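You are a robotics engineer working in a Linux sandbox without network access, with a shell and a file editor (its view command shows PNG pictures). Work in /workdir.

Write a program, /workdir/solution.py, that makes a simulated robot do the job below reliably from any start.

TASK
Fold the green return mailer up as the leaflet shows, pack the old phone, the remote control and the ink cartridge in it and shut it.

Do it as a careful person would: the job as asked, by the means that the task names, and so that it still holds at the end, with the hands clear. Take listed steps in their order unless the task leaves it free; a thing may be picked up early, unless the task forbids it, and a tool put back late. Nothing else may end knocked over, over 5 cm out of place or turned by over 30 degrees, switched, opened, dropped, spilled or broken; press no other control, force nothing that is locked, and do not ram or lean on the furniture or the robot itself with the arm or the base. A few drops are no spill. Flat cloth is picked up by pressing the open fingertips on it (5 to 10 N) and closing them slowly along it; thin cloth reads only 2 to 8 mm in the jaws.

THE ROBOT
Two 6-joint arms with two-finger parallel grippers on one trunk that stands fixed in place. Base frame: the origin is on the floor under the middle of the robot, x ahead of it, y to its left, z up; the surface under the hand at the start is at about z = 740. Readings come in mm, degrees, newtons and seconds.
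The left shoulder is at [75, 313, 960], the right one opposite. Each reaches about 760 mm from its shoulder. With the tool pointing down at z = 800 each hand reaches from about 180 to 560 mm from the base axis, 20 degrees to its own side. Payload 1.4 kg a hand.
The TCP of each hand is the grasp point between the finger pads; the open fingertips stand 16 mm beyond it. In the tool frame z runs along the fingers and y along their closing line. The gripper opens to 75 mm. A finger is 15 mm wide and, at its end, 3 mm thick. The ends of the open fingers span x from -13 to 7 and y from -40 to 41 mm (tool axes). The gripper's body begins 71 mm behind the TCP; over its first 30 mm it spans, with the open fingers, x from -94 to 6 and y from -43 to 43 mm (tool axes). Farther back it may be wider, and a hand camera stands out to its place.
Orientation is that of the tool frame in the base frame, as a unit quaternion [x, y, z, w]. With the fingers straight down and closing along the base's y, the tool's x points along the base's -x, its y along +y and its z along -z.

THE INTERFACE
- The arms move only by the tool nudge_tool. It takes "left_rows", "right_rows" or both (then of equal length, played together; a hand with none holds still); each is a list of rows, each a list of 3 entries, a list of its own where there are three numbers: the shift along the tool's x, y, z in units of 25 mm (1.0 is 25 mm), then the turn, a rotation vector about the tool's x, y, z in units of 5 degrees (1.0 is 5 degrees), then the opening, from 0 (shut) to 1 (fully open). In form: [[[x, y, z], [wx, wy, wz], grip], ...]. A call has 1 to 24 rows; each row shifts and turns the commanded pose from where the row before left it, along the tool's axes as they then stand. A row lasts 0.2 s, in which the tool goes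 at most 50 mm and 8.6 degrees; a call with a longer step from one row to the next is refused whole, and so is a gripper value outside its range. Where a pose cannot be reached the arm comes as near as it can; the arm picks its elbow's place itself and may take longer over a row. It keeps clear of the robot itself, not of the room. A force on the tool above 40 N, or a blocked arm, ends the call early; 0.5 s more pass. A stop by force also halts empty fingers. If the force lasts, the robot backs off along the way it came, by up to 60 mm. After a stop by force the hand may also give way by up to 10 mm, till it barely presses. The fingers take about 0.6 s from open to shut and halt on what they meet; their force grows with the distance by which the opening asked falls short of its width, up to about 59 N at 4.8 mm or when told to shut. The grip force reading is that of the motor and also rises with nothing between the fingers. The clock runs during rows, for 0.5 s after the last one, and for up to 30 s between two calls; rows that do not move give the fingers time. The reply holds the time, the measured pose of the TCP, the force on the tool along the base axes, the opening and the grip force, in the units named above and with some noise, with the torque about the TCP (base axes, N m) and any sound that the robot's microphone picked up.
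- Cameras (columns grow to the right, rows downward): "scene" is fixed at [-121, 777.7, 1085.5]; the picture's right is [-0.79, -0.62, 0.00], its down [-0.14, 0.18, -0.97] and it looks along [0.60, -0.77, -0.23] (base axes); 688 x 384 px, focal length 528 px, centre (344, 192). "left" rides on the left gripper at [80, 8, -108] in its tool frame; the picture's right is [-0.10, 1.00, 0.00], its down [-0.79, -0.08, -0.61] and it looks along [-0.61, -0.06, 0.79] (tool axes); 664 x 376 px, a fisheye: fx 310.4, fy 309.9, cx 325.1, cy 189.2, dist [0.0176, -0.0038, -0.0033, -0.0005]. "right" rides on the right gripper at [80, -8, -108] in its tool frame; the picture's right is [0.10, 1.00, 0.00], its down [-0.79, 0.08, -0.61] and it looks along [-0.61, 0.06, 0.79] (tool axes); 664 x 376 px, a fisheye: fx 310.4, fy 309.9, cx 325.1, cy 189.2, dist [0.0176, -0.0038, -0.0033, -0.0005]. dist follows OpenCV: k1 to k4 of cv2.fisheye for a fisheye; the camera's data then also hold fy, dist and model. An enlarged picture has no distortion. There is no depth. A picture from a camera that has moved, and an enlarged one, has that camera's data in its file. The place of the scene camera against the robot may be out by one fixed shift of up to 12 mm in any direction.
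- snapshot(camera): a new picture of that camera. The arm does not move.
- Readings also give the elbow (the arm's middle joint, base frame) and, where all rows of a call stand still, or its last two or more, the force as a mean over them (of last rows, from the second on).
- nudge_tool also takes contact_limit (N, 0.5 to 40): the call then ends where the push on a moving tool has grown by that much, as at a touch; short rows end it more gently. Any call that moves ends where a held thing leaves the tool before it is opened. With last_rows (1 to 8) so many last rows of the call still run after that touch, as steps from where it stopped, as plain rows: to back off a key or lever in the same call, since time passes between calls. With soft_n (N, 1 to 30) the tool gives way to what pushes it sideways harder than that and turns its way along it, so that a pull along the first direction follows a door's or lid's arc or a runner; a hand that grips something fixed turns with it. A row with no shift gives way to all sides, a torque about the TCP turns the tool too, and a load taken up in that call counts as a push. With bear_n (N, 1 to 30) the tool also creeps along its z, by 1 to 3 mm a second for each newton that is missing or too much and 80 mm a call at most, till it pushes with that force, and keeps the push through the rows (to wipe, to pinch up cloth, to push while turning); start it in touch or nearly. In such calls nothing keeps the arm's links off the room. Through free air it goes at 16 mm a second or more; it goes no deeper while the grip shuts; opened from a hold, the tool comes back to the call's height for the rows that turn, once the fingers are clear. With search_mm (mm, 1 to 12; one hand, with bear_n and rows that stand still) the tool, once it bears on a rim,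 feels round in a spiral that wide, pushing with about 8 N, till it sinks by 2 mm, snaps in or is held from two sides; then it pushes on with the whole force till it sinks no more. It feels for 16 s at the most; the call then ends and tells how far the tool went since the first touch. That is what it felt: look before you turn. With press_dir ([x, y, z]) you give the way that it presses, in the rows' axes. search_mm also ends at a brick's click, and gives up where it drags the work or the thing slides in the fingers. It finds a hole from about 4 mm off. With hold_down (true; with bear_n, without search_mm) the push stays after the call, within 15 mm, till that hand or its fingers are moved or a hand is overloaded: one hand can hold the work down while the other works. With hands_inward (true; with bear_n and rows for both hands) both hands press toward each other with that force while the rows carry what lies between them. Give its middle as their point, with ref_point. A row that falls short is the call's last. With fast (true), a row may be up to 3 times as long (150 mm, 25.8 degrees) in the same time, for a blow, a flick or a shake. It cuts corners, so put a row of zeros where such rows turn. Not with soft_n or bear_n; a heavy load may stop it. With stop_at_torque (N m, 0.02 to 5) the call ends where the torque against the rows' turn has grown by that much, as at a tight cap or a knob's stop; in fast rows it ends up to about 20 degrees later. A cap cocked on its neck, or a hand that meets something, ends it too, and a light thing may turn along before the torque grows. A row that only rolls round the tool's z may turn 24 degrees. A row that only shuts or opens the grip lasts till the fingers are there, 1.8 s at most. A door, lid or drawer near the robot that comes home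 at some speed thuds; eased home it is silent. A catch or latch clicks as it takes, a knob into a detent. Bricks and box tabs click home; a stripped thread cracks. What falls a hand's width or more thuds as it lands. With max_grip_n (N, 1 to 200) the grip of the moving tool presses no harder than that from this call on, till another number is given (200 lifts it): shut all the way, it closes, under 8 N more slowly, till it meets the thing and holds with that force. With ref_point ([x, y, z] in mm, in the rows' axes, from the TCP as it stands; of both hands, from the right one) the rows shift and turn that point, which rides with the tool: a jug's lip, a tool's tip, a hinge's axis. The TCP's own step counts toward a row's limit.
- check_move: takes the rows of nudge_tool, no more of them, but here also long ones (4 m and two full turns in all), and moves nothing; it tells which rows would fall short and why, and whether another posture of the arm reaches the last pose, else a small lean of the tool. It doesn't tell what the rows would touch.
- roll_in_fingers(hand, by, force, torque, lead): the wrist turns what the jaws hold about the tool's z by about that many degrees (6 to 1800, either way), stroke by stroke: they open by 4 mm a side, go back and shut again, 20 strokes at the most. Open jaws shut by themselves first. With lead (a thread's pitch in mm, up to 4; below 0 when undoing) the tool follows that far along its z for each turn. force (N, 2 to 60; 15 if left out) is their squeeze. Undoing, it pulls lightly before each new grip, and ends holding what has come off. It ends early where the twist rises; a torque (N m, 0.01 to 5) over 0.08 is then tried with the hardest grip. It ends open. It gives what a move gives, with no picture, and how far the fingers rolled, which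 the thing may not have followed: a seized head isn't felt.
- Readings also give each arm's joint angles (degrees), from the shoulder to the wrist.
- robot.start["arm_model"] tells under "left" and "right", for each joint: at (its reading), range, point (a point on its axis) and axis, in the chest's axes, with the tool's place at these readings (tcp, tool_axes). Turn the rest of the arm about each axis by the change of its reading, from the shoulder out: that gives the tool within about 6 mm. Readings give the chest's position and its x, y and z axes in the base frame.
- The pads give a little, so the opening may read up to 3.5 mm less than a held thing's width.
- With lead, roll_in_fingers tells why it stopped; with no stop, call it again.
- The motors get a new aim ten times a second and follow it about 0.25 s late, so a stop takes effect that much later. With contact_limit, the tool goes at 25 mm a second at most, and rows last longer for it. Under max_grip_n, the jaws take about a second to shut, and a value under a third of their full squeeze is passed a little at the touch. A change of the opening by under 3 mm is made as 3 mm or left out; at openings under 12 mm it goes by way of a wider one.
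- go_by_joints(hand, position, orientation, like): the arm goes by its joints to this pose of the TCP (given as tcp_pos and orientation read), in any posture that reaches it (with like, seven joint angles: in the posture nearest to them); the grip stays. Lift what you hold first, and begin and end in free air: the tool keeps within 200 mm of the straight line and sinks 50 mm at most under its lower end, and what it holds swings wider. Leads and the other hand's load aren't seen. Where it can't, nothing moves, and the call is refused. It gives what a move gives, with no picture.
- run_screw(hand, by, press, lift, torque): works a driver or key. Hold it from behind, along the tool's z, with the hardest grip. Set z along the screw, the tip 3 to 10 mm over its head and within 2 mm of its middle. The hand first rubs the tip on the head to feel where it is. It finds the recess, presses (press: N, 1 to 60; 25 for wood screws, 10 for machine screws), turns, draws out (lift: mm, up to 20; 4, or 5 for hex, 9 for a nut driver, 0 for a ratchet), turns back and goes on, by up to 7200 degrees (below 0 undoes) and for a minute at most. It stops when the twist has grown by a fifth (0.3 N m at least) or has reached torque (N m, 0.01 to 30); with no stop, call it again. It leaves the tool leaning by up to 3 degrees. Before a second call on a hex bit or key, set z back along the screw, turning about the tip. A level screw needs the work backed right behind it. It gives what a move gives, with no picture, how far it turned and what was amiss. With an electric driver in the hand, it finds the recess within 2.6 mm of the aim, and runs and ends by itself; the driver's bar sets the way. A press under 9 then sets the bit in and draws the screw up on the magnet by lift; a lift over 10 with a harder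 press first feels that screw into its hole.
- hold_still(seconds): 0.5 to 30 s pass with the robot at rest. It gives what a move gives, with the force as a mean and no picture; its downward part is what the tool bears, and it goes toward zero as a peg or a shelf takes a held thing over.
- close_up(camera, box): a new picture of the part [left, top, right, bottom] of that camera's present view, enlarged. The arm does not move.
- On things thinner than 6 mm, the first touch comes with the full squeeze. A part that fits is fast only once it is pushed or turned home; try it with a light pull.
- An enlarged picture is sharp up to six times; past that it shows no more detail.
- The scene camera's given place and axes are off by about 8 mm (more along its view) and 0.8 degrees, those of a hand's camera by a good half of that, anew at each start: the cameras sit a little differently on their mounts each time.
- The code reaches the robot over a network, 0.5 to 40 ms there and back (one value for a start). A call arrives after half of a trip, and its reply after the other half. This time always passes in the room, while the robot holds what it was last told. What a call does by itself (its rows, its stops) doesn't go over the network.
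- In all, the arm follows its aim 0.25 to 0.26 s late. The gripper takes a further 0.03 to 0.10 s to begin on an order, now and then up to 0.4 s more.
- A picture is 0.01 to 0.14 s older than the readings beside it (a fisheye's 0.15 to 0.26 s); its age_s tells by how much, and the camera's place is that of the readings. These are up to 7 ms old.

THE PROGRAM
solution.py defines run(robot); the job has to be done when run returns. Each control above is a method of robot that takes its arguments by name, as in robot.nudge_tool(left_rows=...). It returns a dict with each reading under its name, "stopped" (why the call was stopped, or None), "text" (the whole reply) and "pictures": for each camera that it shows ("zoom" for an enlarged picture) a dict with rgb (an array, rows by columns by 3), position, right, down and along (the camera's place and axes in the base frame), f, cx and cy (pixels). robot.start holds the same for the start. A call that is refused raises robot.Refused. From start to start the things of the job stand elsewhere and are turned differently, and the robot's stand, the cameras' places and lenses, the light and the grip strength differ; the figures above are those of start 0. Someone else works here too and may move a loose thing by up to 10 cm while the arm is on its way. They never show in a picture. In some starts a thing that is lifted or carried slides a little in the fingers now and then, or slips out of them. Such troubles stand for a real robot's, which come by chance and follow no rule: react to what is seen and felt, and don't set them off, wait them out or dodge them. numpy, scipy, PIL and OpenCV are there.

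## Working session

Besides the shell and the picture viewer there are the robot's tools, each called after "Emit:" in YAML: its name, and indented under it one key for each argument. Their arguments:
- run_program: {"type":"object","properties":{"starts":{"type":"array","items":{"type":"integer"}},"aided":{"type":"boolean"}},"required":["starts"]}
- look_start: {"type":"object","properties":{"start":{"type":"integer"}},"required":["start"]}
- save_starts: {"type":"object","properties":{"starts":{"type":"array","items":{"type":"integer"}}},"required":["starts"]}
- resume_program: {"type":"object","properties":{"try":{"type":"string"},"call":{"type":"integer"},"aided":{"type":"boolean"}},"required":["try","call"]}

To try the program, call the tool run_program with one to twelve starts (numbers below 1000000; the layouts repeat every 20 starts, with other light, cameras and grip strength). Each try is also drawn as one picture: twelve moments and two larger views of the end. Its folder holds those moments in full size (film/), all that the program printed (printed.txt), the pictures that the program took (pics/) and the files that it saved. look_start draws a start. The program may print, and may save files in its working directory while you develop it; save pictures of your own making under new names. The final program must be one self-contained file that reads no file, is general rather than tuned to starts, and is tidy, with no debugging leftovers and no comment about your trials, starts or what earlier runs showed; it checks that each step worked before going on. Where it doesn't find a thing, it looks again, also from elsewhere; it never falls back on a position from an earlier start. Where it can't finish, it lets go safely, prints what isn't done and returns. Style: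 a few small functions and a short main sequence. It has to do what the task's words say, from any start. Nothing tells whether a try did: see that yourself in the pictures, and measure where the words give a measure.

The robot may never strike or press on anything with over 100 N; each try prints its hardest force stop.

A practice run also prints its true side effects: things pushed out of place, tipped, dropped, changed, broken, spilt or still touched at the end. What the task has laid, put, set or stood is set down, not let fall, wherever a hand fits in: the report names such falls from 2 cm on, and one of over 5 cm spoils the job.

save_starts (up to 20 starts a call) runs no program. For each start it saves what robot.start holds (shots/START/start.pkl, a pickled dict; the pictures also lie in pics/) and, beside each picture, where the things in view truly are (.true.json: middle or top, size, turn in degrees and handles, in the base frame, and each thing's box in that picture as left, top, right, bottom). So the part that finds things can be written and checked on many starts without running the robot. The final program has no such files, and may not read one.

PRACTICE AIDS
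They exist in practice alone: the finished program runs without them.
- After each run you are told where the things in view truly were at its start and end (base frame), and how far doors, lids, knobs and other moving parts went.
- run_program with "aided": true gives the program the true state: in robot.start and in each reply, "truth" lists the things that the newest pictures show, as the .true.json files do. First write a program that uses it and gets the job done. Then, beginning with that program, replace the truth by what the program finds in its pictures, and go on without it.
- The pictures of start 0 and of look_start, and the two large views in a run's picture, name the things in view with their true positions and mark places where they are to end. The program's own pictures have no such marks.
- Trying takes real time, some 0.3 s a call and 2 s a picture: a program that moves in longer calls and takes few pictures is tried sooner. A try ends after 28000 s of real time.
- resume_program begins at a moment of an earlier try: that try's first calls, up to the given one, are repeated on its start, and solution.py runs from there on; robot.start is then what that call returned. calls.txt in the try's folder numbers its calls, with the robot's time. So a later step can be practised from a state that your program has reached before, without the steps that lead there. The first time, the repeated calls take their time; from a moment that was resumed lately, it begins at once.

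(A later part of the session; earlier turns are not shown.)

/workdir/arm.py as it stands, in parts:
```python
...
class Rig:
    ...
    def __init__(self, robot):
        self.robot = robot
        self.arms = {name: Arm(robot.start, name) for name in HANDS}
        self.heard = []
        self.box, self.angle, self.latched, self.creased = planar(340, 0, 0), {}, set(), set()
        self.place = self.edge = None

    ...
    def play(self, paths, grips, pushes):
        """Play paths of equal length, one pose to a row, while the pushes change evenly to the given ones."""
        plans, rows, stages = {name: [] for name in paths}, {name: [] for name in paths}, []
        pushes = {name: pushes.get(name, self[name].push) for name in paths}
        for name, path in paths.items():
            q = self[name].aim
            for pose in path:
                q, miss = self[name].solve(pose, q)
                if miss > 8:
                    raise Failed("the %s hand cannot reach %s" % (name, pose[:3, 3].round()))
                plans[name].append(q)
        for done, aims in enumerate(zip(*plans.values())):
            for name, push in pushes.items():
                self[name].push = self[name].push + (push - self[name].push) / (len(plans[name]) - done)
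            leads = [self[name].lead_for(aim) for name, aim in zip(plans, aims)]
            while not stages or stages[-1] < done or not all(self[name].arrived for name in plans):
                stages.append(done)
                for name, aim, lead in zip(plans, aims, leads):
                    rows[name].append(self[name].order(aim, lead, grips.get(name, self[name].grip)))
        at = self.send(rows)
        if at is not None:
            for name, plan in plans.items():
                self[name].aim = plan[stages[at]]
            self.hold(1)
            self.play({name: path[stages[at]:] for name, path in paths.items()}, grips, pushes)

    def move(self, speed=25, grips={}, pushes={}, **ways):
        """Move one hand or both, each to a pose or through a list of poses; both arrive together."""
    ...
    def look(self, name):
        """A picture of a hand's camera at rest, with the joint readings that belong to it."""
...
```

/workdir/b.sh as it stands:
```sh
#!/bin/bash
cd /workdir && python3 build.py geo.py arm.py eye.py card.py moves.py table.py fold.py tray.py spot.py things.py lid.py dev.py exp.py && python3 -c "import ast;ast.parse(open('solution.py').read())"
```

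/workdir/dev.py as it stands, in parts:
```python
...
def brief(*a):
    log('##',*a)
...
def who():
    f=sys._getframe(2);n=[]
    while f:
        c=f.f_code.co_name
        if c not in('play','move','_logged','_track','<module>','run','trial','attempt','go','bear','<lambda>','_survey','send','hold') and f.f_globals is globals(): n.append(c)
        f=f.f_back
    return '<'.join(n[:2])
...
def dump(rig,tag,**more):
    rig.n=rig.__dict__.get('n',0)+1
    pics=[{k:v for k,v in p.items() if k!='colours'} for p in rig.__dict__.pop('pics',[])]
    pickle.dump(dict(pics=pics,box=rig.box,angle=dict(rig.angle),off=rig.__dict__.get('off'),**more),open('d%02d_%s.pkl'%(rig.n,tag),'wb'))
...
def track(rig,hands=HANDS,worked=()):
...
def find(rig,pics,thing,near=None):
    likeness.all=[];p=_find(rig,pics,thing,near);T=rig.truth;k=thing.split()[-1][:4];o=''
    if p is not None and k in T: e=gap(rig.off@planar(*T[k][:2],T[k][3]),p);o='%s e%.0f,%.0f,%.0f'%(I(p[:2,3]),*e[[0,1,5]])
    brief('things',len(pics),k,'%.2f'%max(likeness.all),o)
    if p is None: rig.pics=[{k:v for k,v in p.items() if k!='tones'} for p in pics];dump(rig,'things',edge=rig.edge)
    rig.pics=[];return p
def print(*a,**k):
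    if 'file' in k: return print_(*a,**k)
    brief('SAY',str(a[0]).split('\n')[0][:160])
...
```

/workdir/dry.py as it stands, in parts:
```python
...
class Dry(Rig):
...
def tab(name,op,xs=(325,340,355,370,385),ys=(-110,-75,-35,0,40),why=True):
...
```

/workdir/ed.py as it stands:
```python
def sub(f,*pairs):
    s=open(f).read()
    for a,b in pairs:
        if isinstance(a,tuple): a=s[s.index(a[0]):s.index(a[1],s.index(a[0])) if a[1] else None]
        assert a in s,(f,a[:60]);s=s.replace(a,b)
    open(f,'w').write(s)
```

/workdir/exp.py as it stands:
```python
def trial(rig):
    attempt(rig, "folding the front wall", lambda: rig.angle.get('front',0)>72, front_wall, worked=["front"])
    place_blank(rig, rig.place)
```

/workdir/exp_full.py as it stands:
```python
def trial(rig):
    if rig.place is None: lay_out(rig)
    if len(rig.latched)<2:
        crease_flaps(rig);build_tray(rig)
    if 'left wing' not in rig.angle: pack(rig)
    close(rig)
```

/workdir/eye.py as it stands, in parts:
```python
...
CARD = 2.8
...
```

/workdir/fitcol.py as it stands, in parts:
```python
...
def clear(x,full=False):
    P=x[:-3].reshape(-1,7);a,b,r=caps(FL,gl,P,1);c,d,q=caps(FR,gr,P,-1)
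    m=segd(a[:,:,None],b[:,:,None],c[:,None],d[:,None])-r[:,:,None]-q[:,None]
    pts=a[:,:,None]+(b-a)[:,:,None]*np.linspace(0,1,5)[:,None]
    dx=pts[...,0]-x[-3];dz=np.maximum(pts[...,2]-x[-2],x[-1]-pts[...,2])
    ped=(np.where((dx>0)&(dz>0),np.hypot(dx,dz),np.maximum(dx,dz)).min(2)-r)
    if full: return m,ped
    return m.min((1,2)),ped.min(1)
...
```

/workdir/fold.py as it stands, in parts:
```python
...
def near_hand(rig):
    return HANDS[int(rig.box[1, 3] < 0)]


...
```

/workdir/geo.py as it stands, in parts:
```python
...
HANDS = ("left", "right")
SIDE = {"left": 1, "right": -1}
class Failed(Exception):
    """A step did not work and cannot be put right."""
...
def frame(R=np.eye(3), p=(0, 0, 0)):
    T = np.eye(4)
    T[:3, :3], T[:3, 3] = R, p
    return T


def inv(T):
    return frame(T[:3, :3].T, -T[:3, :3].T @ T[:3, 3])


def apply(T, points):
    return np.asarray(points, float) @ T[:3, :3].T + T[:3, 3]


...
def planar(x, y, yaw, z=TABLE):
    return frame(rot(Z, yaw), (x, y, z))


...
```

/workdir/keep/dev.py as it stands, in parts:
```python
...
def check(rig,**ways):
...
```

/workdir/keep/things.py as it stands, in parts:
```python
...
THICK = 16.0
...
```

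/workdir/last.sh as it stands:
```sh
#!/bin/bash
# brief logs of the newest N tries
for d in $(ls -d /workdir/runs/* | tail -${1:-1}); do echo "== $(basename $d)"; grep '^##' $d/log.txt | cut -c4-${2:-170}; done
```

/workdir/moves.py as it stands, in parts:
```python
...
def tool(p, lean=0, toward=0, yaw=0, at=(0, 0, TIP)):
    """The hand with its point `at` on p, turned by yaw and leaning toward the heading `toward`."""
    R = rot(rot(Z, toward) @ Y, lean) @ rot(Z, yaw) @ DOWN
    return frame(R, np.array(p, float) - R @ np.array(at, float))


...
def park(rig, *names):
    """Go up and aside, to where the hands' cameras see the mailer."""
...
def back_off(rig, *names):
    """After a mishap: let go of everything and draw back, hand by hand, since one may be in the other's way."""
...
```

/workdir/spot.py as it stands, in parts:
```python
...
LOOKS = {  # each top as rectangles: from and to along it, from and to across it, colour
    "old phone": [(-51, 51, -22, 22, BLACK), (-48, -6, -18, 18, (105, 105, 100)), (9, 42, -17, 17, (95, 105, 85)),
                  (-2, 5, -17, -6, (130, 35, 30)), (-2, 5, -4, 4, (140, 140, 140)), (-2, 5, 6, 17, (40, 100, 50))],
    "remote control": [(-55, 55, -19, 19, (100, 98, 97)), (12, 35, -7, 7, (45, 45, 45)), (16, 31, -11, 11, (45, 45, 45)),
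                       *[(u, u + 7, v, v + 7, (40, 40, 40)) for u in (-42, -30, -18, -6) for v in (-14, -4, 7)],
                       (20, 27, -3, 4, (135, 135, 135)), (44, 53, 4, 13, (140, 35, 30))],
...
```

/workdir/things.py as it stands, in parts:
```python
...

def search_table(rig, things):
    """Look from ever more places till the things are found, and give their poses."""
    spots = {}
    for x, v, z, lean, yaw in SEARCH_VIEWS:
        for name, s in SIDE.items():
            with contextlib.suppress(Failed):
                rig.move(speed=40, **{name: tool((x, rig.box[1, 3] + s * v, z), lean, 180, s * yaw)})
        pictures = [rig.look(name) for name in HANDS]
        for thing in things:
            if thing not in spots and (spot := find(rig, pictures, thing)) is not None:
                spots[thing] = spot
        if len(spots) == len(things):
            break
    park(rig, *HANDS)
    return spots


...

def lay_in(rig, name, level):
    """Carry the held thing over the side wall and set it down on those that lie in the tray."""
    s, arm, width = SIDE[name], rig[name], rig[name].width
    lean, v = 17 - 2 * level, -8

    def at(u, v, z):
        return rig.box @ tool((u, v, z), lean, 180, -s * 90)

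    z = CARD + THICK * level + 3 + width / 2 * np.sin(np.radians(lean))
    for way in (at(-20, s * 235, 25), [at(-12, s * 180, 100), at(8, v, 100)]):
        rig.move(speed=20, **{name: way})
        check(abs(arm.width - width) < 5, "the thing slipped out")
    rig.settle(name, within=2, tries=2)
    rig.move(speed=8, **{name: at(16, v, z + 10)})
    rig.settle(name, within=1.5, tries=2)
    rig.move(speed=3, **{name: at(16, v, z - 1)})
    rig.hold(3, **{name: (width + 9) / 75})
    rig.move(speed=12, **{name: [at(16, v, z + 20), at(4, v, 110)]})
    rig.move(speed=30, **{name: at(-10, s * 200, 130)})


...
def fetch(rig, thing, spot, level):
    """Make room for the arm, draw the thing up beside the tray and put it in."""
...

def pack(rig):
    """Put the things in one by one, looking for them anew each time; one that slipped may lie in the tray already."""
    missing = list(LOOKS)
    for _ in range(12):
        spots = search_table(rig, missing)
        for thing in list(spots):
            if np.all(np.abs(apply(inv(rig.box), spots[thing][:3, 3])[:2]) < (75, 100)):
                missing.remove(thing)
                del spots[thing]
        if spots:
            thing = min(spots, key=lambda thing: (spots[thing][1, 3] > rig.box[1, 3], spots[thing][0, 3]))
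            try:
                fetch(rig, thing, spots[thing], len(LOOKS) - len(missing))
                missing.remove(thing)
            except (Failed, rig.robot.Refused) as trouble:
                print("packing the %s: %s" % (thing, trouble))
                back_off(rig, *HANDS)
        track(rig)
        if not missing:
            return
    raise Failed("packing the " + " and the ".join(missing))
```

```bash
cd /workdir && cat > e1.py <<'E'
from ed import sub
sub('things.py',(('def pack(rig):',None),'''def lies_in_tray(rig, thing, level):
    """Look from above whether the thing lies on those that are in the tray."""
    name = near_hand(rig)
    s = SIDE[name]
    rig.move(speed=40, **{name: [rig.box @ tool((-10, s * v, 150), 15, 180, -s * 90) for v in (200, -30)]})
    picture = rig.look(name)
    rig.move(speed=40, **{name: rig.box @ tool((-10, s * 200, 150), 15, 180, -s * 90)})
    park(rig, name)
    picture["into"] = picture["into"] @ frame(p=(CARD + THICK * level) * Z)
    spot = find(rig, [picture], thing, rig.box @ planar(16, -8, 90, 0))
    return spot is not None and within_walls(rig, spot)


def pack(rig):
    """Put the things in one by one, looking for them anew each time; one that is seen nowhere may be hidden in the tray."""
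    missing = list(LOOKS)
    for _ in range(12):
        spots, level = search_table(rig, missing), len(LOOKS) - len(missing)
        check(spots, "finding the " + " and the ".join(missing))
        thing = min(spots, key=lambda thing: (spots[thing][1, 3] > rig.box[1, 3], spots[thing][0, 3]))
        try:
            fetch(rig, thing, spots[thing], level)
        except (Failed, rig.robot.Refused) as trouble:
            print("packing the %s: %s" % (thing, trouble))
            back_off(rig, *HANDS)
        track(rig)
        if thing in rig.carried and (lies_in_tray(rig, thing, level) or not search_table(rig, [thing])):
            missing.remove(thing)
        rig.carried.clear()
        if not missing:
            return
    raise Failed("packing the " + " and the ".join(missing))
'''),
('''def search_table(rig, things):''','''def within_walls(rig, spot):
    return np.all(np.abs(apply(inv(rig.box), spot[:3, 3])[:2]) < (60, 95))


def search_table(rig, things):'''),
('''is not None:
                spots[thing] = spot''','''is not None and not within_walls(rig, spot):
                spots[thing] = spot'''),
('def lay_in(rig, name, level):','def lay_in(rig, name, thing, level):'),
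('lay_in(rig, name, level)\n','lay_in(rig, name, thing, level)\n'),
('''        check(abs(arm.width - width) < 5, "the thing slipped out")
''','''        check(abs(arm.width - width) < 5, "the %s slipped out" % thing)
        rig.carried = thing
'''),
('thing in rig.carried and','thing == rig.carried and'),('''        rig.carried.clear()
''',''),('''        try:
            fetch(''','''        rig.carried = None
        try:
            fetch('''))
sub('arm.py',('self.place = self.edge = None','self.place = self.edge = self.carried = None'))
sub('dev.py',('''    if p is None: rig.pics=''','''    if p is None or 'lies_in' in who(): rig.pics='''),("dump(rig,'things',edge=rig.edge)","dump(rig,'things',edge=rig.edge,thing=thing,who=who())"),("brief('things',len(pics)","brief('things',who()[:6],len(pics)"))
E
python3 e1.py; cat > t22.py <<'E'
from dry import *
things.find=lambda *a:None
Dry.look=lambda s,n:{'into':np.eye(4)}
tab('in',lambda r:lies_in_tray(r,'old phone',0),xs=(340,355,370,385,400),ys=(-110,-75,-35,0,40,100))
E
python3 t22.py; cp exp_full.py exp.py; ./b.sh
```

```text
in         ..... | ..... | ..... | ..... | ..... | .....
```

Emit:
run_program:
  starts: [160,161,162,166,169,170,176,178]
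  aided: true

```text
start 160: the program ran to its end; ended at 1630 s after 1685 calls; force stops 0; side effects: none; picture: runs/107_start160/film.png
truly, at the start (base frame, mm): green return mailer middle [399.0, 29.0, 741.0], turned -89.0 degrees; old phone middle [619.0, -201.0, 748.0], turned 136.0 degrees; green return mailer inside top [403.0, 29.0, 743.0], turned -89.0 degrees; remote control middle [452.0, 342.0, 748.0], turned -117.0 degrees; ink cartridge middle [598.0, 289.0, 748.0], turned -86.0 degrees; green return mailer left inner wall middle [394.0, 243.0, 741.0], turned to 0.0 degrees (shut 90.0, open 0.0); green return mailer left wall top middle [395.0, 204.0, 741.0], turned to 0.0 degrees (shut 90.0, open 0.0); green return mailer left front ear middle [305.0, 147.0, 741.0], turned to -0.0 degrees (shut 90.0, open 0.0); green return mailer left outer wall middle [396.0, 164.0, 741.0], turned to -0.0 degrees (shut 90.0, open 0.0); green return mailer left back ear middle [488.0, 151.0, 741.0], turned to 0.0 degrees (shut 90.0, open 0.0); green return mailer front wall middle [306.0, 27.0, 741.0], turned to -0.0 degrees (shut 90.0, open 0.0); green return mailer back wall middle [492.0, 31.0, 741.0], turned to -0.0 degrees (shut 90.0, open 0.0); green return mailer right inner wall middle [404.0, -185.0, 741.0], turned to 0.0 degrees (shut 90.0, open 0.0); green return mailer left lid wing middle [580.0, 147.0, 741.0], turned to 0.0 degrees (shut 90.0, open 0.0); green return mailer right wall top middle [403.0, -146.0, 741.0], turned to 0.0 degrees (shut 90.0, open 0.0); green return mailer right front ear middle [310.0, -93.0, 741.0], turned to -0.0 degrees (shut 90.0, open 0.0)
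truly, at the end (base frame, mm): green return mailer left wall top middle [341.0, 59.0, 815.0], turned to 88.3 degrees (shut 90.0, open 0.0); green return mailer right wall top middle [356.0, -131.0, 815.0], turned to 88.4 degrees (shut 90.0, open 0.0); green return mailer left outer wall middle [341.0, 62.0, 778.0], turned to 89.6 degrees (shut 90.0, open 0.0); green return mailer left lid wing middle [344.0, 50.0, 785.0], turned to 91.4 degrees (shut 90.0, open 0.0); green return mailer right outer wall middle [357.0, -134.0, 778.0], turned to 89.6 degrees (shut 90.0, open 0.0); green return mailer left inner wall middle [342.0, 55.0, 779.0], turned to 91.1 degrees (shut 90.0, open 0.0); green return mailer right inner wall middle [356.0, -127.0, 779.0], turned to 91.1 degrees (shut 90.0, open 0.0); green return mailer lid middle [349.0, -36.0, 812.0], turned to 91.4 degrees (shut 90.0, open 0.0); green return mailer front wall middle [292.0, -41.0, 778.0], turned to 89.3 degrees (shut 90.0, open 0.0)
truly, parts that move: green return mailer left inner wall turns from 90 (shut) to 0 (open) degrees: 0 at the start, -0.1 to 134.7 on the way, 91.1 at the end; green return mailer left wall top turns from 90 (shut) to 0 (open) degrees: 0 at the start, -0.4 to 91.3 on the way, 88.3 at the end; green return mailer left front ear turns from 90 (shut) to 0 (open) degrees: -0 at the start, -4.9 to 151 on the way, 89.5 at the end; green return mailer left outer wall turns from 90 (shut) to 0 (open) degrees: -0 at the start, -0.1 to 90.4 on the way, 89.6 at the end; green return mailer left back ear turns from 90 (shut) to 0 (open) degrees: 0 at the start, 0 to 155.1 on the way, 89.5 at the end; green return mailer front wall turns from 90 (shut) to 0 (open) degrees: -0 at the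 start, -0 to 137.4 on the way, 89.3 at the end; green return mailer back wall turns from 90 (shut) to 0 (open) degrees: -0 at the start, -0.1 to 91.1 on the way, 91 at the end; green return mailer right inner wall turns from 90 (shut) to 0 (open) degrees: 0 at the start, -0.1 to 139.3 on the way, 91.1 at the end

start 161: the program ran to its end; ended at 1707 s after 1744 calls; force stops 0; side effects: none; picture: runs/107_start161/film.png
truly, at the start (base frame, mm): green return mailer middle [392.0, 81.0, 741.0], turned -103.0 degrees; old phone middle [602.0, -239.0, 748.0], turned -180.0 degrees; green return mailer inside top [396.0, 80.0, 743.0], turned -103.0 degrees; remote control middle [671.0, 296.0, 748.0], turned -8.0 degrees; ink cartridge middle [573.0, 279.0, 748.0], turned -143.0 degrees; green return mailer left front ear middle [329.0, 218.0, 741.0], turned to -0.0 degrees (shut 90.0, open 0.0); green return mailer left outer wall middle [422.0, 212.0, 741.0], turned to -0.0 degrees (shut 90.0, open 0.0); green return mailer left wall top middle [430.0, 251.0, 741.0], turned to 0.0 degrees (shut 90.0, open 0.0); green return mailer left inner wall middle [439.0, 289.0, 741.0], turned to 0.0 degrees (shut 90.0, open 0.0); green return mailer front wall middle [301.0, 101.0, 741.0], turned to -0.0 degrees (shut 90.0, open 0.0); green return mailer right front ear middle [276.0, -16.0, 741.0], turned to -0.0 degrees (shut 90.0, open 0.0); green return mailer left back ear middle [508.0, 178.0, 741.0], turned to 0.0 degrees (shut 90.0, open 0.0); green return mailer right wall top middle [353.0, -90.0, 741.0], turned to 0.0 degrees (shut 90.0, open 0.0); green return mailer right outer wall middle [362.0, -51.0, 741.0], turned to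 -0.0 degrees (shut 90.0, open 0.0); green return mailer right inner wall middle [345.0, -128.0, 741.0], turned to 0.0 degrees (shut 90.0, open 0.0); green return mailer back wall middle [483.0, 60.0, 741.0], turned to -0.0 degrees (shut 90.0, open 0.0)
truly, at the end (base frame, mm): green return mailer left wall top middle [357.0, 56.0, 815.0], turned to 87.6 degrees (shut 90.0, open 0.0); green return mailer right wall top middle [361.0, -134.0, 815.0], turned to 89.1 degrees (shut 90.0, open 0.0); green return mailer left outer wall middle [357.0, 60.0, 778.0], turned to 89.6 degrees (shut 90.0, open 0.0); green return mailer left inner wall middle [357.0, 53.0, 779.0], turned to 91.8 degrees (shut 90.0, open 0.0); green return mailer right outer wall middle [361.0, -137.0, 778.0], turned to 89.6 degrees (shut 90.0, open 0.0); green return mailer right lid wing middle [363.0, -126.0, 785.0], turned to 90.0 degrees (shut 90.0, open 0.0); green return mailer right inner wall middle [361.0, -130.0, 779.0], turned to 90.4 degrees (shut 90.0, open 0.0); green return mailer lid middle [359.0, -39.0, 812.0], turned to 91.4 degrees (shut 90.0, open 0.0); green return mailer front wall middle [302.0, -40.0, 778.0], turned to 89.3 degrees (shut 90.0, open 0.0)
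truly, parts that move: green return mailer left front ear turns from 90 (shut) to 0 (open) degrees: -0 at the start, -6.4 to 150.3 on the way, 89.5 at the end; green return mailer left outer wall turns from 90 (shut) to 0 (open) degrees: -0 at the start, -0.1 to 90.4 on the way, 89.6 at the end; green return mailer left wall top turns from 90 (shut) to 0 (open) degrees: 0 at the start, -0.6 to 90.7 on the way, 87.6 at the end; green return mailer left inner wall turns from 90 (shut) to 0 (open) degrees: 0 at the start, -0.1 to 135.1 on the way, 91.8 at the end; green return mailer front wall turns from 90 (shut) to 0 (open) degrees: -0 at the start, -0 to 138.3 on the way, 89.3 at the end; green return mailer right front ear turns from 90 (shut) to 0 (open) degrees: -0 at the start, -6.4 to 150.2 on the way, 89.5 at the end; green return mailer left back ear turns from 90 (shut) to 0 (open) degrees: 0 at the start, 0 to 153.8 on the way, 89.5 at the end; green return mailer right wall top turns from 90 (shut) to 0 (open) degrees: 0 at the start, -0.7 to 90.8 on the way, 89.1 at the end

start 162: the program ran to its end; ended at 1581 s after 1656 calls; force stops 0; side effects: none; picture: runs/107_start162/film.png
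truly, at the start (base frame, mm): green return mailer middle [355.0, -13.0, 741.0], turned -114.0 degrees; old phone middle [601.0, -368.0, 748.0], turned -53.0 degrees; green return mailer inside top [359.0, -15.0, 743.0], turned -114.0 degrees; remote control middle [576.0, 179.0, 748.0], turned -107.0 degrees; ink cartridge middle [332.0, 256.0, 748.0], turned 120.0 degrees; green return mailer left front ear middle [320.0, 133.0, 741.0], turned to -0.0 degrees (shut 90.0, open 0.0); green return mailer right back ear middle [391.0, -160.0, 741.0], turned to 0.0 degrees (shut 90.0, open 0.0); green return mailer right outer wall middle [301.0, -137.0, 741.0], turned to -0.0 degrees (shut 90.0, open 0.0); green return mailer right wall top middle [285.0, -174.0, 741.0], turned to 0.0 degrees (shut 90.0, open 0.0); green return mailer left outer wall middle [409.0, 110.0, 741.0], turned to -0.0 degrees (shut 90.0, open 0.0); green return mailer right inner wall middle [269.0, -209.0, 741.0], turned to 0.0 degrees (shut 90.0, open 0.0); green return mailer front wall middle [270.0, 24.0, 741.0], turned to -0.0 degrees (shut 90.0, open 0.0); green return mailer left wall top middle [425.0, 147.0, 741.0], turned to 0.0 degrees (shut 90.0, open 0.0); green return mailer right lid wing middle [478.0, -192.0, 741.0], turned to 0.0 degrees (shut 90.0, open 0.0); green return mailer back wall middle [440.0, -51.0, 741.0], turned to -0.0 degrees (shut 90.0, open 0.0); green return mailer left inner wall middle [441.0, 183.0, 741.0], turned to 0.0 degrees (shut 90.0, open 0.0)
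truly, at the end (base frame, mm): green return mailer left wall top middle [358.0, 69.0, 815.0], turned to 89.0 degrees (shut 90.0, open 0.0); green return mailer right wall top middle [376.0, -120.0, 815.0], turned to 88.0 degrees (shut 90.0, open 0.0); green return mailer left outer wall middle [358.0, 73.0, 778.0], turned to 89.6 degrees (shut 90.0, open 0.0); green return mailer left inner wall middle [359.0, 66.0, 779.0], turned to 90.4 degrees (shut 90.0, open 0.0); green return mailer right outer wall middle [376.0, -123.0, 778.0], turned to 89.6 degrees (shut 90.0, open 0.0); green return mailer right inner wall middle [376.0, -116.0, 779.0], turned to 91.5 degrees (shut 90.0, open 0.0); green return mailer lid middle [368.0, -25.0, 812.0], turned to 91.4 degrees (shut 90.0, open 0.0); green return mailer front wall middle [311.0, -31.0, 778.0], turned to 89.3 degrees (shut 90.0, open 0.0); bottle cap middle [528.0, 472.0, 734.0], turned -94.0 degrees
truly, parts that move: green return mailer left front ear turns from 90 (shut) to 0 (open) degrees: -0 at the start, -4.8 to 150.7 on the way, 89.5 at the end; green return mailer right back ear turns from 90 (shut) to 0 (open) degrees: 0 at the start, 0 to 150.2 on the way, 89.5 at the end; green return mailer right outer wall turns from 90 (shut) to 0 (open) degrees: -0 at the start, -0.2 to 90.4 on the way, 89.6 at the end; green return mailer right wall top turns from 90 (shut) to 0 (open) degrees: 0 at the start, -0.6 to 90.7 on the way, 88 at the end; green return mailer left outer wall turns from 90 (shut) to 0 (open) degrees: -0 at the start, -0.1 to 90.4 on the way, 89.6 at the end; green return mailer right inner wall turns from 90 (shut) to 0 (open) degrees: 0 at the start, -0.1 to 134.9 on the way, 91.5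 at the end; green return mailer front wall turns from 90 (shut) to 0 (open) degrees: -0 at the start, -0 to 137.3 on the way, 89.3 at the end; green return mailer left wall top turns from 90 (shut) to 0 (open) degrees: 0 at the start, -0.5 to 91.2 on the way, 89 at the end

start 166: the program ran to its end; ended at 1530 s after 1572 calls; force stops 0; side effects: none; picture: runs/107_start166/film.png
truly, at the start (base frame, mm): green return mailer middle [313.0, 6.0, 741.0], turned -61.0 degrees; old phone middle [629.0, -238.0, 748.0], turned 159.0 degrees; green return mailer inside top [317.0, 8.0, 743.0], turned -61.0 degrees; remote control middle [650.0, 249.0, 748.0], turned -158.0 degrees; ink cartridge middle [526.0, 288.0, 748.0], turned -43.0 degrees; green return mailer right outer wall middle [378.0, -113.0, 741.0], turned to -0.0 degrees (shut 90.0, open 0.0); green return mailer right front ear middle [291.0, -144.0, 741.0], turned to -0.0 degrees (shut 90.0, open 0.0); green return mailer right wall top middle [397.0, -148.0, 741.0], turned to 0.0 degrees (shut 90.0, open 0.0); green return mailer front wall middle [232.0, -39.0, 741.0], turned to -0.0 degrees (shut 90.0, open 0.0); green return mailer right inner wall middle [416.0, -182.0, 741.0], turned to 0.0 degrees (shut 90.0, open 0.0); green return mailer right back ear middle [451.0, -56.0, 741.0], turned to 0.0 degrees (shut 90.0, open 0.0); green return mailer back wall middle [395.0, 50.0, 741.0], turned to -0.0 degrees (shut 90.0, open 0.0); green return mailer right lid wing middle [529.0, -6.0, 741.0], turned to 0.0 degrees (shut 90.0, open 0.0); green return mailer left front ear middle [175.0, 67.0, 741.0], turned to -0.0 degrees (shut 90.0, open 0.0); green return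 mailer left outer wall middle [248.0, 124.0, 741.0], turned to -0.0 degrees (shut 90.0, open 0.0); green return mailer lid middle [475.0, 94.0, 741.0], turned to -0.0 degrees (shut 90.0, open 0.0)
truly, at the end (base frame, mm): green return mailer left wall top middle [354.0, 69.0, 815.0], turned to 87.3 degrees (shut 90.0, open 0.0); green return mailer right wall top middle [371.0, -121.0, 815.0], turned to 89.3 degrees (shut 90.0, open 0.0); green return mailer left outer wall middle [354.0, 72.0, 778.0], turned to 89.6 degrees (shut 90.0, open 0.0); green return mailer right outer wall middle [371.0, -124.0, 778.0], turned to 89.6 degrees (shut 90.0, open 0.0); green return mailer left inner wall middle [354.0, 65.0, 779.0], turned to 92.1 degrees (shut 90.0, open 0.0); green return mailer right inner wall middle [371.0, -117.0, 779.0], turned to 90.1 degrees (shut 90.0, open 0.0); green return mailer lid middle [363.0, -26.0, 812.0], turned to 91.4 degrees (shut 90.0, open 0.0); green return mailer front wall middle [306.0, -31.0, 778.0], turned to 89.3 degrees (shut 90.0, open 0.0)
truly, parts that move: green return mailer right outer wall turns from 90 (shut) to 0 (open) degrees: -0 at the start, -0.1 to 90.4 on the way, 89.6 at the end; green return mailer right front ear turns from 90 (shut) to 0 (open) degrees: -0 at the start, -7.8 to 150.2 on the way, 89.5 at the end; green return mailer right wall top turns from 90 (shut) to 0 (open) degrees: 0 at the start, -0.7 to 90.8 on the way, 89.3 at the end; green return mailer front wall turns from 90 (shut) to 0 (open) degrees: -0 at the start, -0 to 138.9 on the way, 89.3 at the end; green return mailer right inner wall turns from 90 (shut) to 0 (open) degrees: 0 at the start, -0.1 to 138.6 on the way, 90.1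 at the end; green return mailer right back ear turns from 90 (shut) to 0 (open) degrees: 0 at the start, 0 to 153.7 on the way, 89.5 at the end; green return mailer back wall turns from 90 (shut) to 0 (open) degrees: -0 at the start, -0.1 to 91.2 on the way, 91 at the end; green return mailer right lid wing turns from 90 (shut) to 0 (open) degrees: 0 at the start, 0 to 155.3 on the way, 92.7 at the end

start 169: the program ran to its end; ended at 1563 s after 1581 calls; force stops 0; side effects: none; picture: runs/107_start169/film.png
truly, at the start (base frame, mm): green return mailer middle [310.0, 79.0, 741.0], turned -105.0 degrees; old phone middle [497.0, -174.0, 748.0], turned 57.0 degrees; green return mailer inside top [314.0, 78.0, 743.0], turned -105.0 degrees; remote control middle [530.0, 267.0, 748.0], turned -145.0 degrees; ink cartridge middle [656.0, 276.0, 748.0], turned -36.0 degrees; green return mailer right outer wall middle [274.0, -52.0, 741.0], turned to -0.0 degrees (shut 90.0, open 0.0); green return mailer right wall top middle [264.0, -90.0, 741.0], turned to 0.0 degrees (shut 90.0, open 0.0); green return mailer right inner wall middle [253.0, -128.0, 741.0], turned to 0.0 degrees (shut 90.0, open 0.0); green return mailer right front ear middle [190.0, -13.0, 741.0], turned to -0.0 degrees (shut 90.0, open 0.0); green return mailer right back ear middle [367.0, -62.0, 741.0], turned to 0.0 degrees (shut 90.0, open 0.0); green return mailer front wall middle [221.0, 103.0, 741.0], turned to -0.0 degrees (shut 90.0, open 0.0); green return mailer back wall middle [400.0, 54.0, 741.0], turned to -0.0 degrees (shut 90.0, open 0.0); green return mailer left inner wall middle [367.0, 285.0, 741.0], turned to 0.0 degrees (shut 90.0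, open 0.0); green return mailer left wall top middle [357.0, 247.0, 741.0], turned to 0.0 degrees (shut 90.0, open 0.0); green return mailer left outer wall middle [346.0, 209.0, 741.0], turned to -0.0 degrees (shut 90.0, open 0.0); green return mailer right lid wing middle [457.0, -81.0, 741.0], turned to 0.0 degrees (shut 90.0, open 0.0)
truly, at the end (base frame, mm): green return mailer left wall top middle [361.0, 61.0, 815.0], turned to 89.2 degrees (shut 90.0, open 0.0); green return mailer right wall top middle [373.0, -129.0, 815.0], turned to 89.0 degrees (shut 90.0, open 0.0); green return mailer left outer wall middle [361.0, 65.0, 778.0], turned to 89.6 degrees (shut 90.0, open 0.0); green return mailer left lid wing middle [363.0, 52.0, 785.0], turned to 92.8 degrees (shut 90.0, open 0.0); green return mailer left inner wall middle [361.0, 58.0, 779.0], turned to 90.2 degrees (shut 90.0, open 0.0); green return mailer right outer wall middle [373.0, -132.0, 778.0], turned to 89.6 degrees (shut 90.0, open 0.0); green return mailer right inner wall middle [373.0, -125.0, 779.0], turned to 90.5 degrees (shut 90.0, open 0.0); green return mailer lid middle [367.0, -34.0, 812.0], turned to 91.4 degrees (shut 90.0, open 0.0); green return mailer front wall middle [310.0, -37.0, 778.0], turned to 89.3 degrees (shut 90.0, open 0.0)
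truly, parts that move: green return mailer right outer wall turns from 90 (shut) to 0 (open) degrees: -0 at the start, -0.1 to 90.4 on the way, 89.6 at the end; green return mailer right wall top turns from 90 (shut) to 0 (open) degrees: 0 at the start, -0.4 to 90.5 on the way, 89 at the end; green return mailer right inner wall turns from 90 (shut) to 0 (open) degrees: 0 at the start, -0.1 to 140.7 on the way, 90.5 at the end; green return mailer right front ear turns from 90 (shut) to 0 (open) degrees: -0 at the start, -6.8 to 150.7 on the way, 89.5 at the end; green return mailer right back ear turns from 90 (shut) to 0 (open) degrees: 0 at the start, -0.1 to 152.4 on the way, 89.5 at the end; green return mailer front wall turns from 90 (shut) to 0 (open) degrees: -0 at the start, -0 to 138.4 on the way, 89.3 at the end; green return mailer back wall turns from 90 (shut) to 0 (open) degrees: -0 at the start, -0.1 to 91.1 on the way, 91 at the end; green return mailer left inner wall turns from 90 (shut) to 0 (open) degrees: 0 at the start, 0 to 135.4 on the way, 90.2 at the end

start 170: the program ran to its end; ended at 1590 s after 1602 calls; force stops 0; side effects: none; picture: runs/107_start170/film.png
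truly, at the start (base frame, mm): green return mailer middle [329.0, -31.0, 741.0], turned -107.0 degrees; old phone middle [501.0, -300.0, 748.0], turned 172.0 degrees; green return mailer inside top [332.0, -32.0, 743.0], turned -107.0 degrees; remote control middle [564.0, 98.0, 748.0], turned 65.0 degrees; ink cartridge middle [600.0, 306.0, 748.0], turned -106.0 degrees; green return mailer left inner wall middle [391.0, 174.0, 741.0], turned to 0.0 degrees (shut 90.0, open 0.0); green return mailer left wall top middle [380.0, 136.0, 741.0], turned to 0.0 degrees (shut 90.0, open 0.0); green return mailer right outer wall middle [289.0, -160.0, 741.0], turned to -0.0 degrees (shut 90.0, open 0.0); green return mailer left outer wall middle [368.0, 98.0, 741.0], turned to -0.0 degrees (shut 90.0, open 0.0); green return mailer right back ear middle [381.0, -173.0, 741.0], turned to 0.0 degrees (shut 90.0, open 0.0); green return mailer right wall top middle [277.0, -198.0, 741.0], turned to 0.0 degrees (shut 90.0, open 0.0); green return mailer left front ear middle [276.0, 111.0, 741.0], turned to -0.0 degrees (shut 90.0, open 0.0); green return mailer right front ear middle [206.0, -119.0, 741.0], turned to -0.0 degrees (shut 90.0, open 0.0); green return mailer back wall middle [418.0, -58.0, 741.0], turned to -0.0 degrees (shut 90.0, open 0.0); green return mailer right inner wall middle [266.0, -235.0, 741.0], turned to 0.0 degrees (shut 90.0, open 0.0); green return mailer front wall middle [240.0, -4.0, 741.0], turned to -0.0 degrees (shut 90.0, open 0.0)
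truly, at the end (base frame, mm): green return mailer left wall top middle [345.0, 65.0, 815.0], turned to 89.2 degrees (shut 90.0, open 0.0); green return mailer right wall top middle [365.0, -125.0, 815.0], turned to 88.0 degrees (shut 90.0, open 0.0); green return mailer left outer wall middle [345.0, 68.0, 778.0], turned to 89.6 degrees (shut 90.0, open 0.0); green return mailer left lid wing middle [348.0, 55.0, 785.0], turned to 93.3 degrees (shut 90.0, open 0.0); green return mailer left inner wall middle [346.0, 61.0, 779.0], turned to 90.3 degrees (shut 90.0, open 0.0); green return mailer right outer wall middle [366.0, -128.0, 778.0], turned to 89.6 degrees (shut 90.0, open 0.0); green return mailer right inner wall middle [365.0, -121.0, 779.0], turned to 91.4 degrees (shut 90.0, open 0.0); green return mailer lid middle [356.0, -30.0, 812.0], turned to 91.4 degrees (shut 90.0, open 0.0); green return mailer front wall middle [299.0, -36.0, 778.0], turned to 89.3 degrees (shut 90.0, open 0.0)
truly, parts that move: green return mailer left inner wall turns from 90 (shut) to 0 (open) degrees: 0 at the start, 0 to 140.2 on the way, 90.3 at the end; green return mailer left wall top turns from 90 (shut) to 0 (open) degrees: 0 at the start, -0.5 to 91.2 on the way, 89.2 at the end; green return mailer right outer wall turns from 90 (shut) to 0 (open) degrees: -0 at the start, -0.1 to 90.4 on the way, 89.6 at the end; green return mailer left outer wall turns from 90 (shut) to 0 (open) degrees: -0 at the start, -0.2 to 90.4 on the way, 89.6 at the end; green return mailer right back ear turns from 90 (shut) to 0 (open) degrees: 0 at the start, -0.1 to 151.3 on the way, 89.5 at the end; green return mailer right wall top turns from 90 (shut) to 0 (open) degrees: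 0 at the start, -0.4 to 90.9 on the way, 88 at the end; green return mailer left front ear turns from 90 (shut) to 0 (open) degrees: -0 at the start, -4.8 to 150.8 on the way, 89.5 at the end; green return mailer right front ear turns from 90 (shut) to 0 (open) degrees: -0 at the start, -4.8 to 150.3 on the way, 89.5 at the end

start 176: the program ran to its end; ended at 1642 s after 1699 calls; force stops 0; side effects: none; picture: runs/107_start176/film.png
truly, at the start (base frame, mm): green return mailer middle [374.0, -157.0, 741.0], turned -74.0 degrees; old phone middle [514.0, -398.0, 748.0], turned 128.0 degrees; green return mailer inside top [378.0, -155.0, 743.0], turned -74.0 degrees; remote control middle [582.0, 76.0, 748.0], turned 66.0 degrees; ink cartridge middle [478.0, 102.0, 748.0], turned -3.0 degrees; green return mailer right front ear middle [318.0, -297.0, 741.0], turned to -0.0 degrees (shut 90.0, open 0.0); green return mailer front wall middle [285.0, -181.0, 741.0], turned to -0.0 degrees (shut 90.0, open 0.0); green return mailer right outer wall middle [411.0, -287.0, 741.0], turned to -0.0 degrees (shut 90.0, open 0.0); bottle cap middle [578.0, 497.0, 734.0], turned -4.0 degrees; bottle cap middle [578.0, 372.0, 734.0], turned -94.0 degrees; green return mailer right wall top middle [421.0, -325.0, 741.0], turned to 0.0 degrees (shut 90.0, open 0.0); green return mailer right inner wall middle [432.0, -363.0, 741.0], turned to 0.0 degrees (shut 90.0, open 0.0); microfibre cloth middle [704.0, 489.0, 951.0], its own corners [[538.0, 659.0, 951.0], [536.0, 335.0, 952.0], [859.0, 327.0, 951.0], [861.0, 650.0, 953.0]], 100% lying open; green return mailer right back ear middle [495.0, -248.0, 741.0], turned to 0.0 degrees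 (shut 90.0, open 0.0); green return mailer left front ear middle [254.0, -65.0, 741.0], turned to -0.0 degrees (shut 90.0, open 0.0); green return mailer back wall middle [464.0, -132.0, 741.0], turned to -0.0 degrees (shut 90.0, open 0.0)
truly, at the end (base frame, mm): green return mailer right wall top middle [360.0, -193.0, 815.0], turned to 87.7 degrees (shut 90.0, open 0.0); green return mailer left wall top middle [354.0, -3.0, 815.0], turned to 88.6 degrees (shut 90.0, open 0.0); green return mailer right outer wall middle [360.0, -196.0, 778.0], turned to 89.6 degrees (shut 90.0, open 0.0); green return mailer left outer wall middle [354.0, 1.0, 778.0], turned to 89.6 degrees (shut 90.0, open 0.0); green return mailer right inner wall middle [360.0, -189.0, 779.0], turned to 91.7 degrees (shut 90.0, open 0.0); green return mailer left inner wall middle [354.0, -7.0, 779.0], turned to 90.8 degrees (shut 90.0, open 0.0); green return mailer lid middle [357.0, -98.0, 812.0], turned to 91.3 degrees (shut 90.0, open 0.0); green return mailer front wall middle [300.0, -100.0, 778.0], turned to 89.3 degrees (shut 90.0, open 0.0); bottle cap middle [578.0, 372.0, 734.0], turned -94.0 degrees
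truly, parts that move: green return mailer right front ear turns from 90 (shut) to 0 (open) degrees: -0 at the start, -4.6 to 149.8 on the way, 89.5 at the end; green return mailer front wall turns from 90 (shut) to 0 (open) degrees: -0 at the start, -0 to 137.2 on the way, 89.3 at the end; green return mailer right outer wall turns from 90 (shut) to 0 (open) degrees: -0 at the start, -0.1 to 90.4 on the way, 89.6 at the end; green return mailer right wall top turns from 90 (shut) to 0 (open) degrees: 0 at the start, -1.2 to 89.9 on the way, 87.7 at the end; green return mailer right inner wall turns from 90 (shut) to 0 (open) degrees: 0 at the start, -0.1 to 133.8 on the way, 91.7 at the end; green return mailer right back ear turns from 90 (shut) to 0 (open) degrees: 0 at the start, -0.1 to 152.4 on the way, 89.5 at the end; green return mailer left front ear turns from 90 (shut) to 0 (open) degrees: -0 at the start, -4.6 to 151.9 on the way, 89.5 at the end; green return mailer back wall turns from 90 (shut) to 0 (open) degrees: -0 at the start, -0.1 to 91.1 on the way, 91 at the end

start 178: the program ran to its end; ended at 1631 s after 1648 calls; force stops 1, the hardest at 40 N; side effects: none; picture: runs/107_start178/film.png
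truly, at the start (base frame, mm): green return mailer middle [267.0, 46.0, 741.0], turned -107.0 degrees; old phone middle [564.0, -188.0, 748.0], turned 130.0 degrees; green return mailer inside top [271.0, 45.0, 743.0], turned -107.0 degrees; remote control middle [485.0, 232.0, 748.0], turned 145.0 degrees; ink cartridge middle [597.0, 147.0, 748.0], turned -93.0 degrees; green return mailer right back ear middle [320.0, -95.0, 741.0], turned to 0.0 degrees (shut 90.0, open 0.0); green return mailer right lid wing middle [411.0, -116.0, 741.0], turned to 0.0 degrees (shut 90.0, open 0.0); green return mailer right outer wall middle [228.0, -83.0, 741.0], turned to -0.0 degrees (shut 90.0, open 0.0); green return mailer right wall top middle [217.0, -121.0, 741.0], turned to 0.0 degrees (shut 90.0, open 0.0); green return mailer back wall middle [356.0, 20.0, 741.0], turned to -0.0 degrees (shut 90.0, open 0.0); green return mailer right inner wall middle [206.0, -159.0, 741.0], turned to 0.0 degrees (shut 90.0, open 0.0); green return mailer left outer wall middle [305.0, 176.0, 741.0], turned to -0.0 degrees (shut 90.0, open 0.0); green return mailer left wall top middle [317.0, 214.0, 741.0], turned to 0.0 degrees (shut 90.0, open 0.0); green return mailer lid middle [444.0, -6.0, 741.0], turned to -0.0 degrees (shut 90.0, open 0.0); green return mailer left front ear middle [213.0, 188.0, 741.0], turned to -0.0 degrees (shut 90.0, open 0.0); green return mailer left inner wall middle [328.0, 251.0, 741.0], turned to 0.0 degrees (shut 90.0, open 0.0)
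truly, at the end (base frame, mm): green return mailer left wall top middle [364.0, 65.0, 815.0], turned to 88.8 degrees (shut 90.0, open 0.0); green return mailer right wall top middle [376.0, -125.0, 815.0], turned to 88.2 degrees (shut 90.0, open 0.0); green return mailer left outer wall middle [364.0, 68.0, 778.0], turned to 89.6 degrees (shut 90.0, open 0.0); green return mailer right outer wall middle [376.0, -129.0, 778.0], turned to 89.6 degrees (shut 90.0, open 0.0); green return mailer left inner wall middle [364.0, 61.0, 779.0], turned to 90.6 degrees (shut 90.0, open 0.0); green return mailer right inner wall middle [375.0, -122.0, 779.0], turned to 91.2 degrees (shut 90.0, open 0.0); green return mailer lid middle [370.0, -30.0, 812.0], turned to 91.4 degrees (shut 90.0, open 0.0); green return mailer front wall middle [313.0, -34.0, 778.0], turned to 89.3 degrees (shut 90.0, open 0.0); bottle cap middle [528.0, 522.0, 734.0], turned -94.0 degrees
truly, parts that move: green return mailer right back ear turns from 90 (shut) to 0 (open) degrees: 0 at the start, -0.1 to 150.3 on the way, 89.5 at the end; green return mailer right lid wing turns from 90 (shut) to 0 (open) degrees: 0 at the start, 0 to 154 on the way, 91.9 at the end; green return mailer right outer wall turns from 90 (shut) to 0 (open) degrees: -0 at the start, -0.1 to 90.4 on the way, 89.6 at the end; green return mailer right wall top turns from 90 (shut) to 0 (open) degrees: 0 at the start, -0.4 to 91.5 on the way, 88.2 at the end; green return mailer back wall turns from 90 (shut) to 0 (open) degrees: -0 at the start, -0.1 to 91.1 on the way, 91 at the end; green return mailer right inner wall turns from 90 (shut) to 0 (open) degrees: 0 at the start, -0.1 to 135.2 on the way, 91.2 at the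 end; green return mailer left outer wall turns from 90 (shut) to 0 (open) degrees: -0 at the start, -0.1 to 90.4 on the way, 89.6 at the end; green return mailer left wall top turns from 90 (shut) to 0 (open) degrees: 0 at the start, -0.4 to 90.8 on the way, 88.8 at the end
```

```bash
cd /workdir; ./last.sh 8 400 | grep -a "^==\|END\|FAILED\|SAY\|Error\|^!" | sed "s/[':,{}]//g" | cut -c1-190; ./last.sh 8 400 | grep -a "lies_i" | cut -c16- | tr '\n' ';'
```

```text
== 107_start160
SAY folding the left back ear the flap did not come up
SAY folding the left back ear the flap did not come up
END li 91 lt 88 lfe 90 lo 90 lbe 90 F 89 B 91 ri 91 lw 91 rt 88 rfe 90 ro 90 rbe 90 rw 92 Lid 91 Tuck 88
== 107_start161
SAY folding the left back ear the flap did not come up
SAY folding the left back ear the flap did not come up
SAY folding the left back ear the flap did not come up
END lfe 90 lo 90 lt 88 li 92 F 89 rfe 90 lbe 90 rt 89 ro 90 ri 90 B 91 rbe 90 lw 93 rw 90 Lid 91 Tuck 88
== 107_start162
SAY packing the old phone the old phone is not where it was seen
END lfe 90 rbe 90 ro 90 rt 88 lo 90 ri 92 F 89 lt 89 rw 92 B 91 li 90 rfe 90 lbe 90 Lid 91 lw 92 Tuck 88
== 107_start166
END ro 90 rfe 90 rt 89 F 89 ri 90 rbe 90 B 91 rw 93 lfe 90 lo 90 Lid 91 lbe 90 lt 87 lw 92 li 92 Tuck 88
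== 107_start169
END ro 90 rt 89 ri 90 rfe 90 rbe 90 F 89 B 91 li 90 lt 89 lo 90 rw 94 lfe 90 lbe 90 lw 93 Lid 91 Tuck 88
== 107_start170
END li 90 lt 89 ro 90 lo 90 rbe 90 rt 88 lfe 90 rfe 90 B 91 ri 91 F 89 rw 94 lbe 90 Lid 91 lw 93 Tuck 88
== 107_start176
SAY folding the right back ear the flap did not come up
END rfe 90 F 89 ro 90 rt 88 ri 92 rbe 90 lfe 90 B 91 lo 90 li 91 lt 89 lbe 90 lw 94 Lid 91 rw 91 Tuck 88
== 107_start178
! squeeze<latch [stopped in row 1 (left hand) the force on the tool passed its limit at 40 N (the readings]
SAY rolling the left side a move was cut short stopped in row 1 (left hand) the force on the tool passed its limit at 40 N (the readings are from after the stop)
END rbe 90 rw 92 ro 90 rt 88 B 91 ri 91 lo 90 lt 89 Lid 91 lfe 90 li 91 rfe 90 lbe 90 lw 93 F 89 Tuck 88
 phon 0.35 ; cont 0.18 ; cart 0.58 ; phon 0.44 ; cart 0.63 [385 -6] e2,1,-1; cont 0.27 ; phon 0.49 ; cart 0.64 [387 -35] e3,-2,3; cont 0.11 ; phon 0.38 ; cart 0.66 [384 -9] e2,0,-0; cont 0.26 ; phon 0.68 [390 8] e0,0,-0; cont 0.21 ; cart 0.58 ; phon 0.41 ; cont 0.24 ; cart 0.51 ; phon 0.48 ; cart 0.58 ; cont 0.22 ; phon 0.47 ; cont 0.27 ; cart 0.58 ;
```

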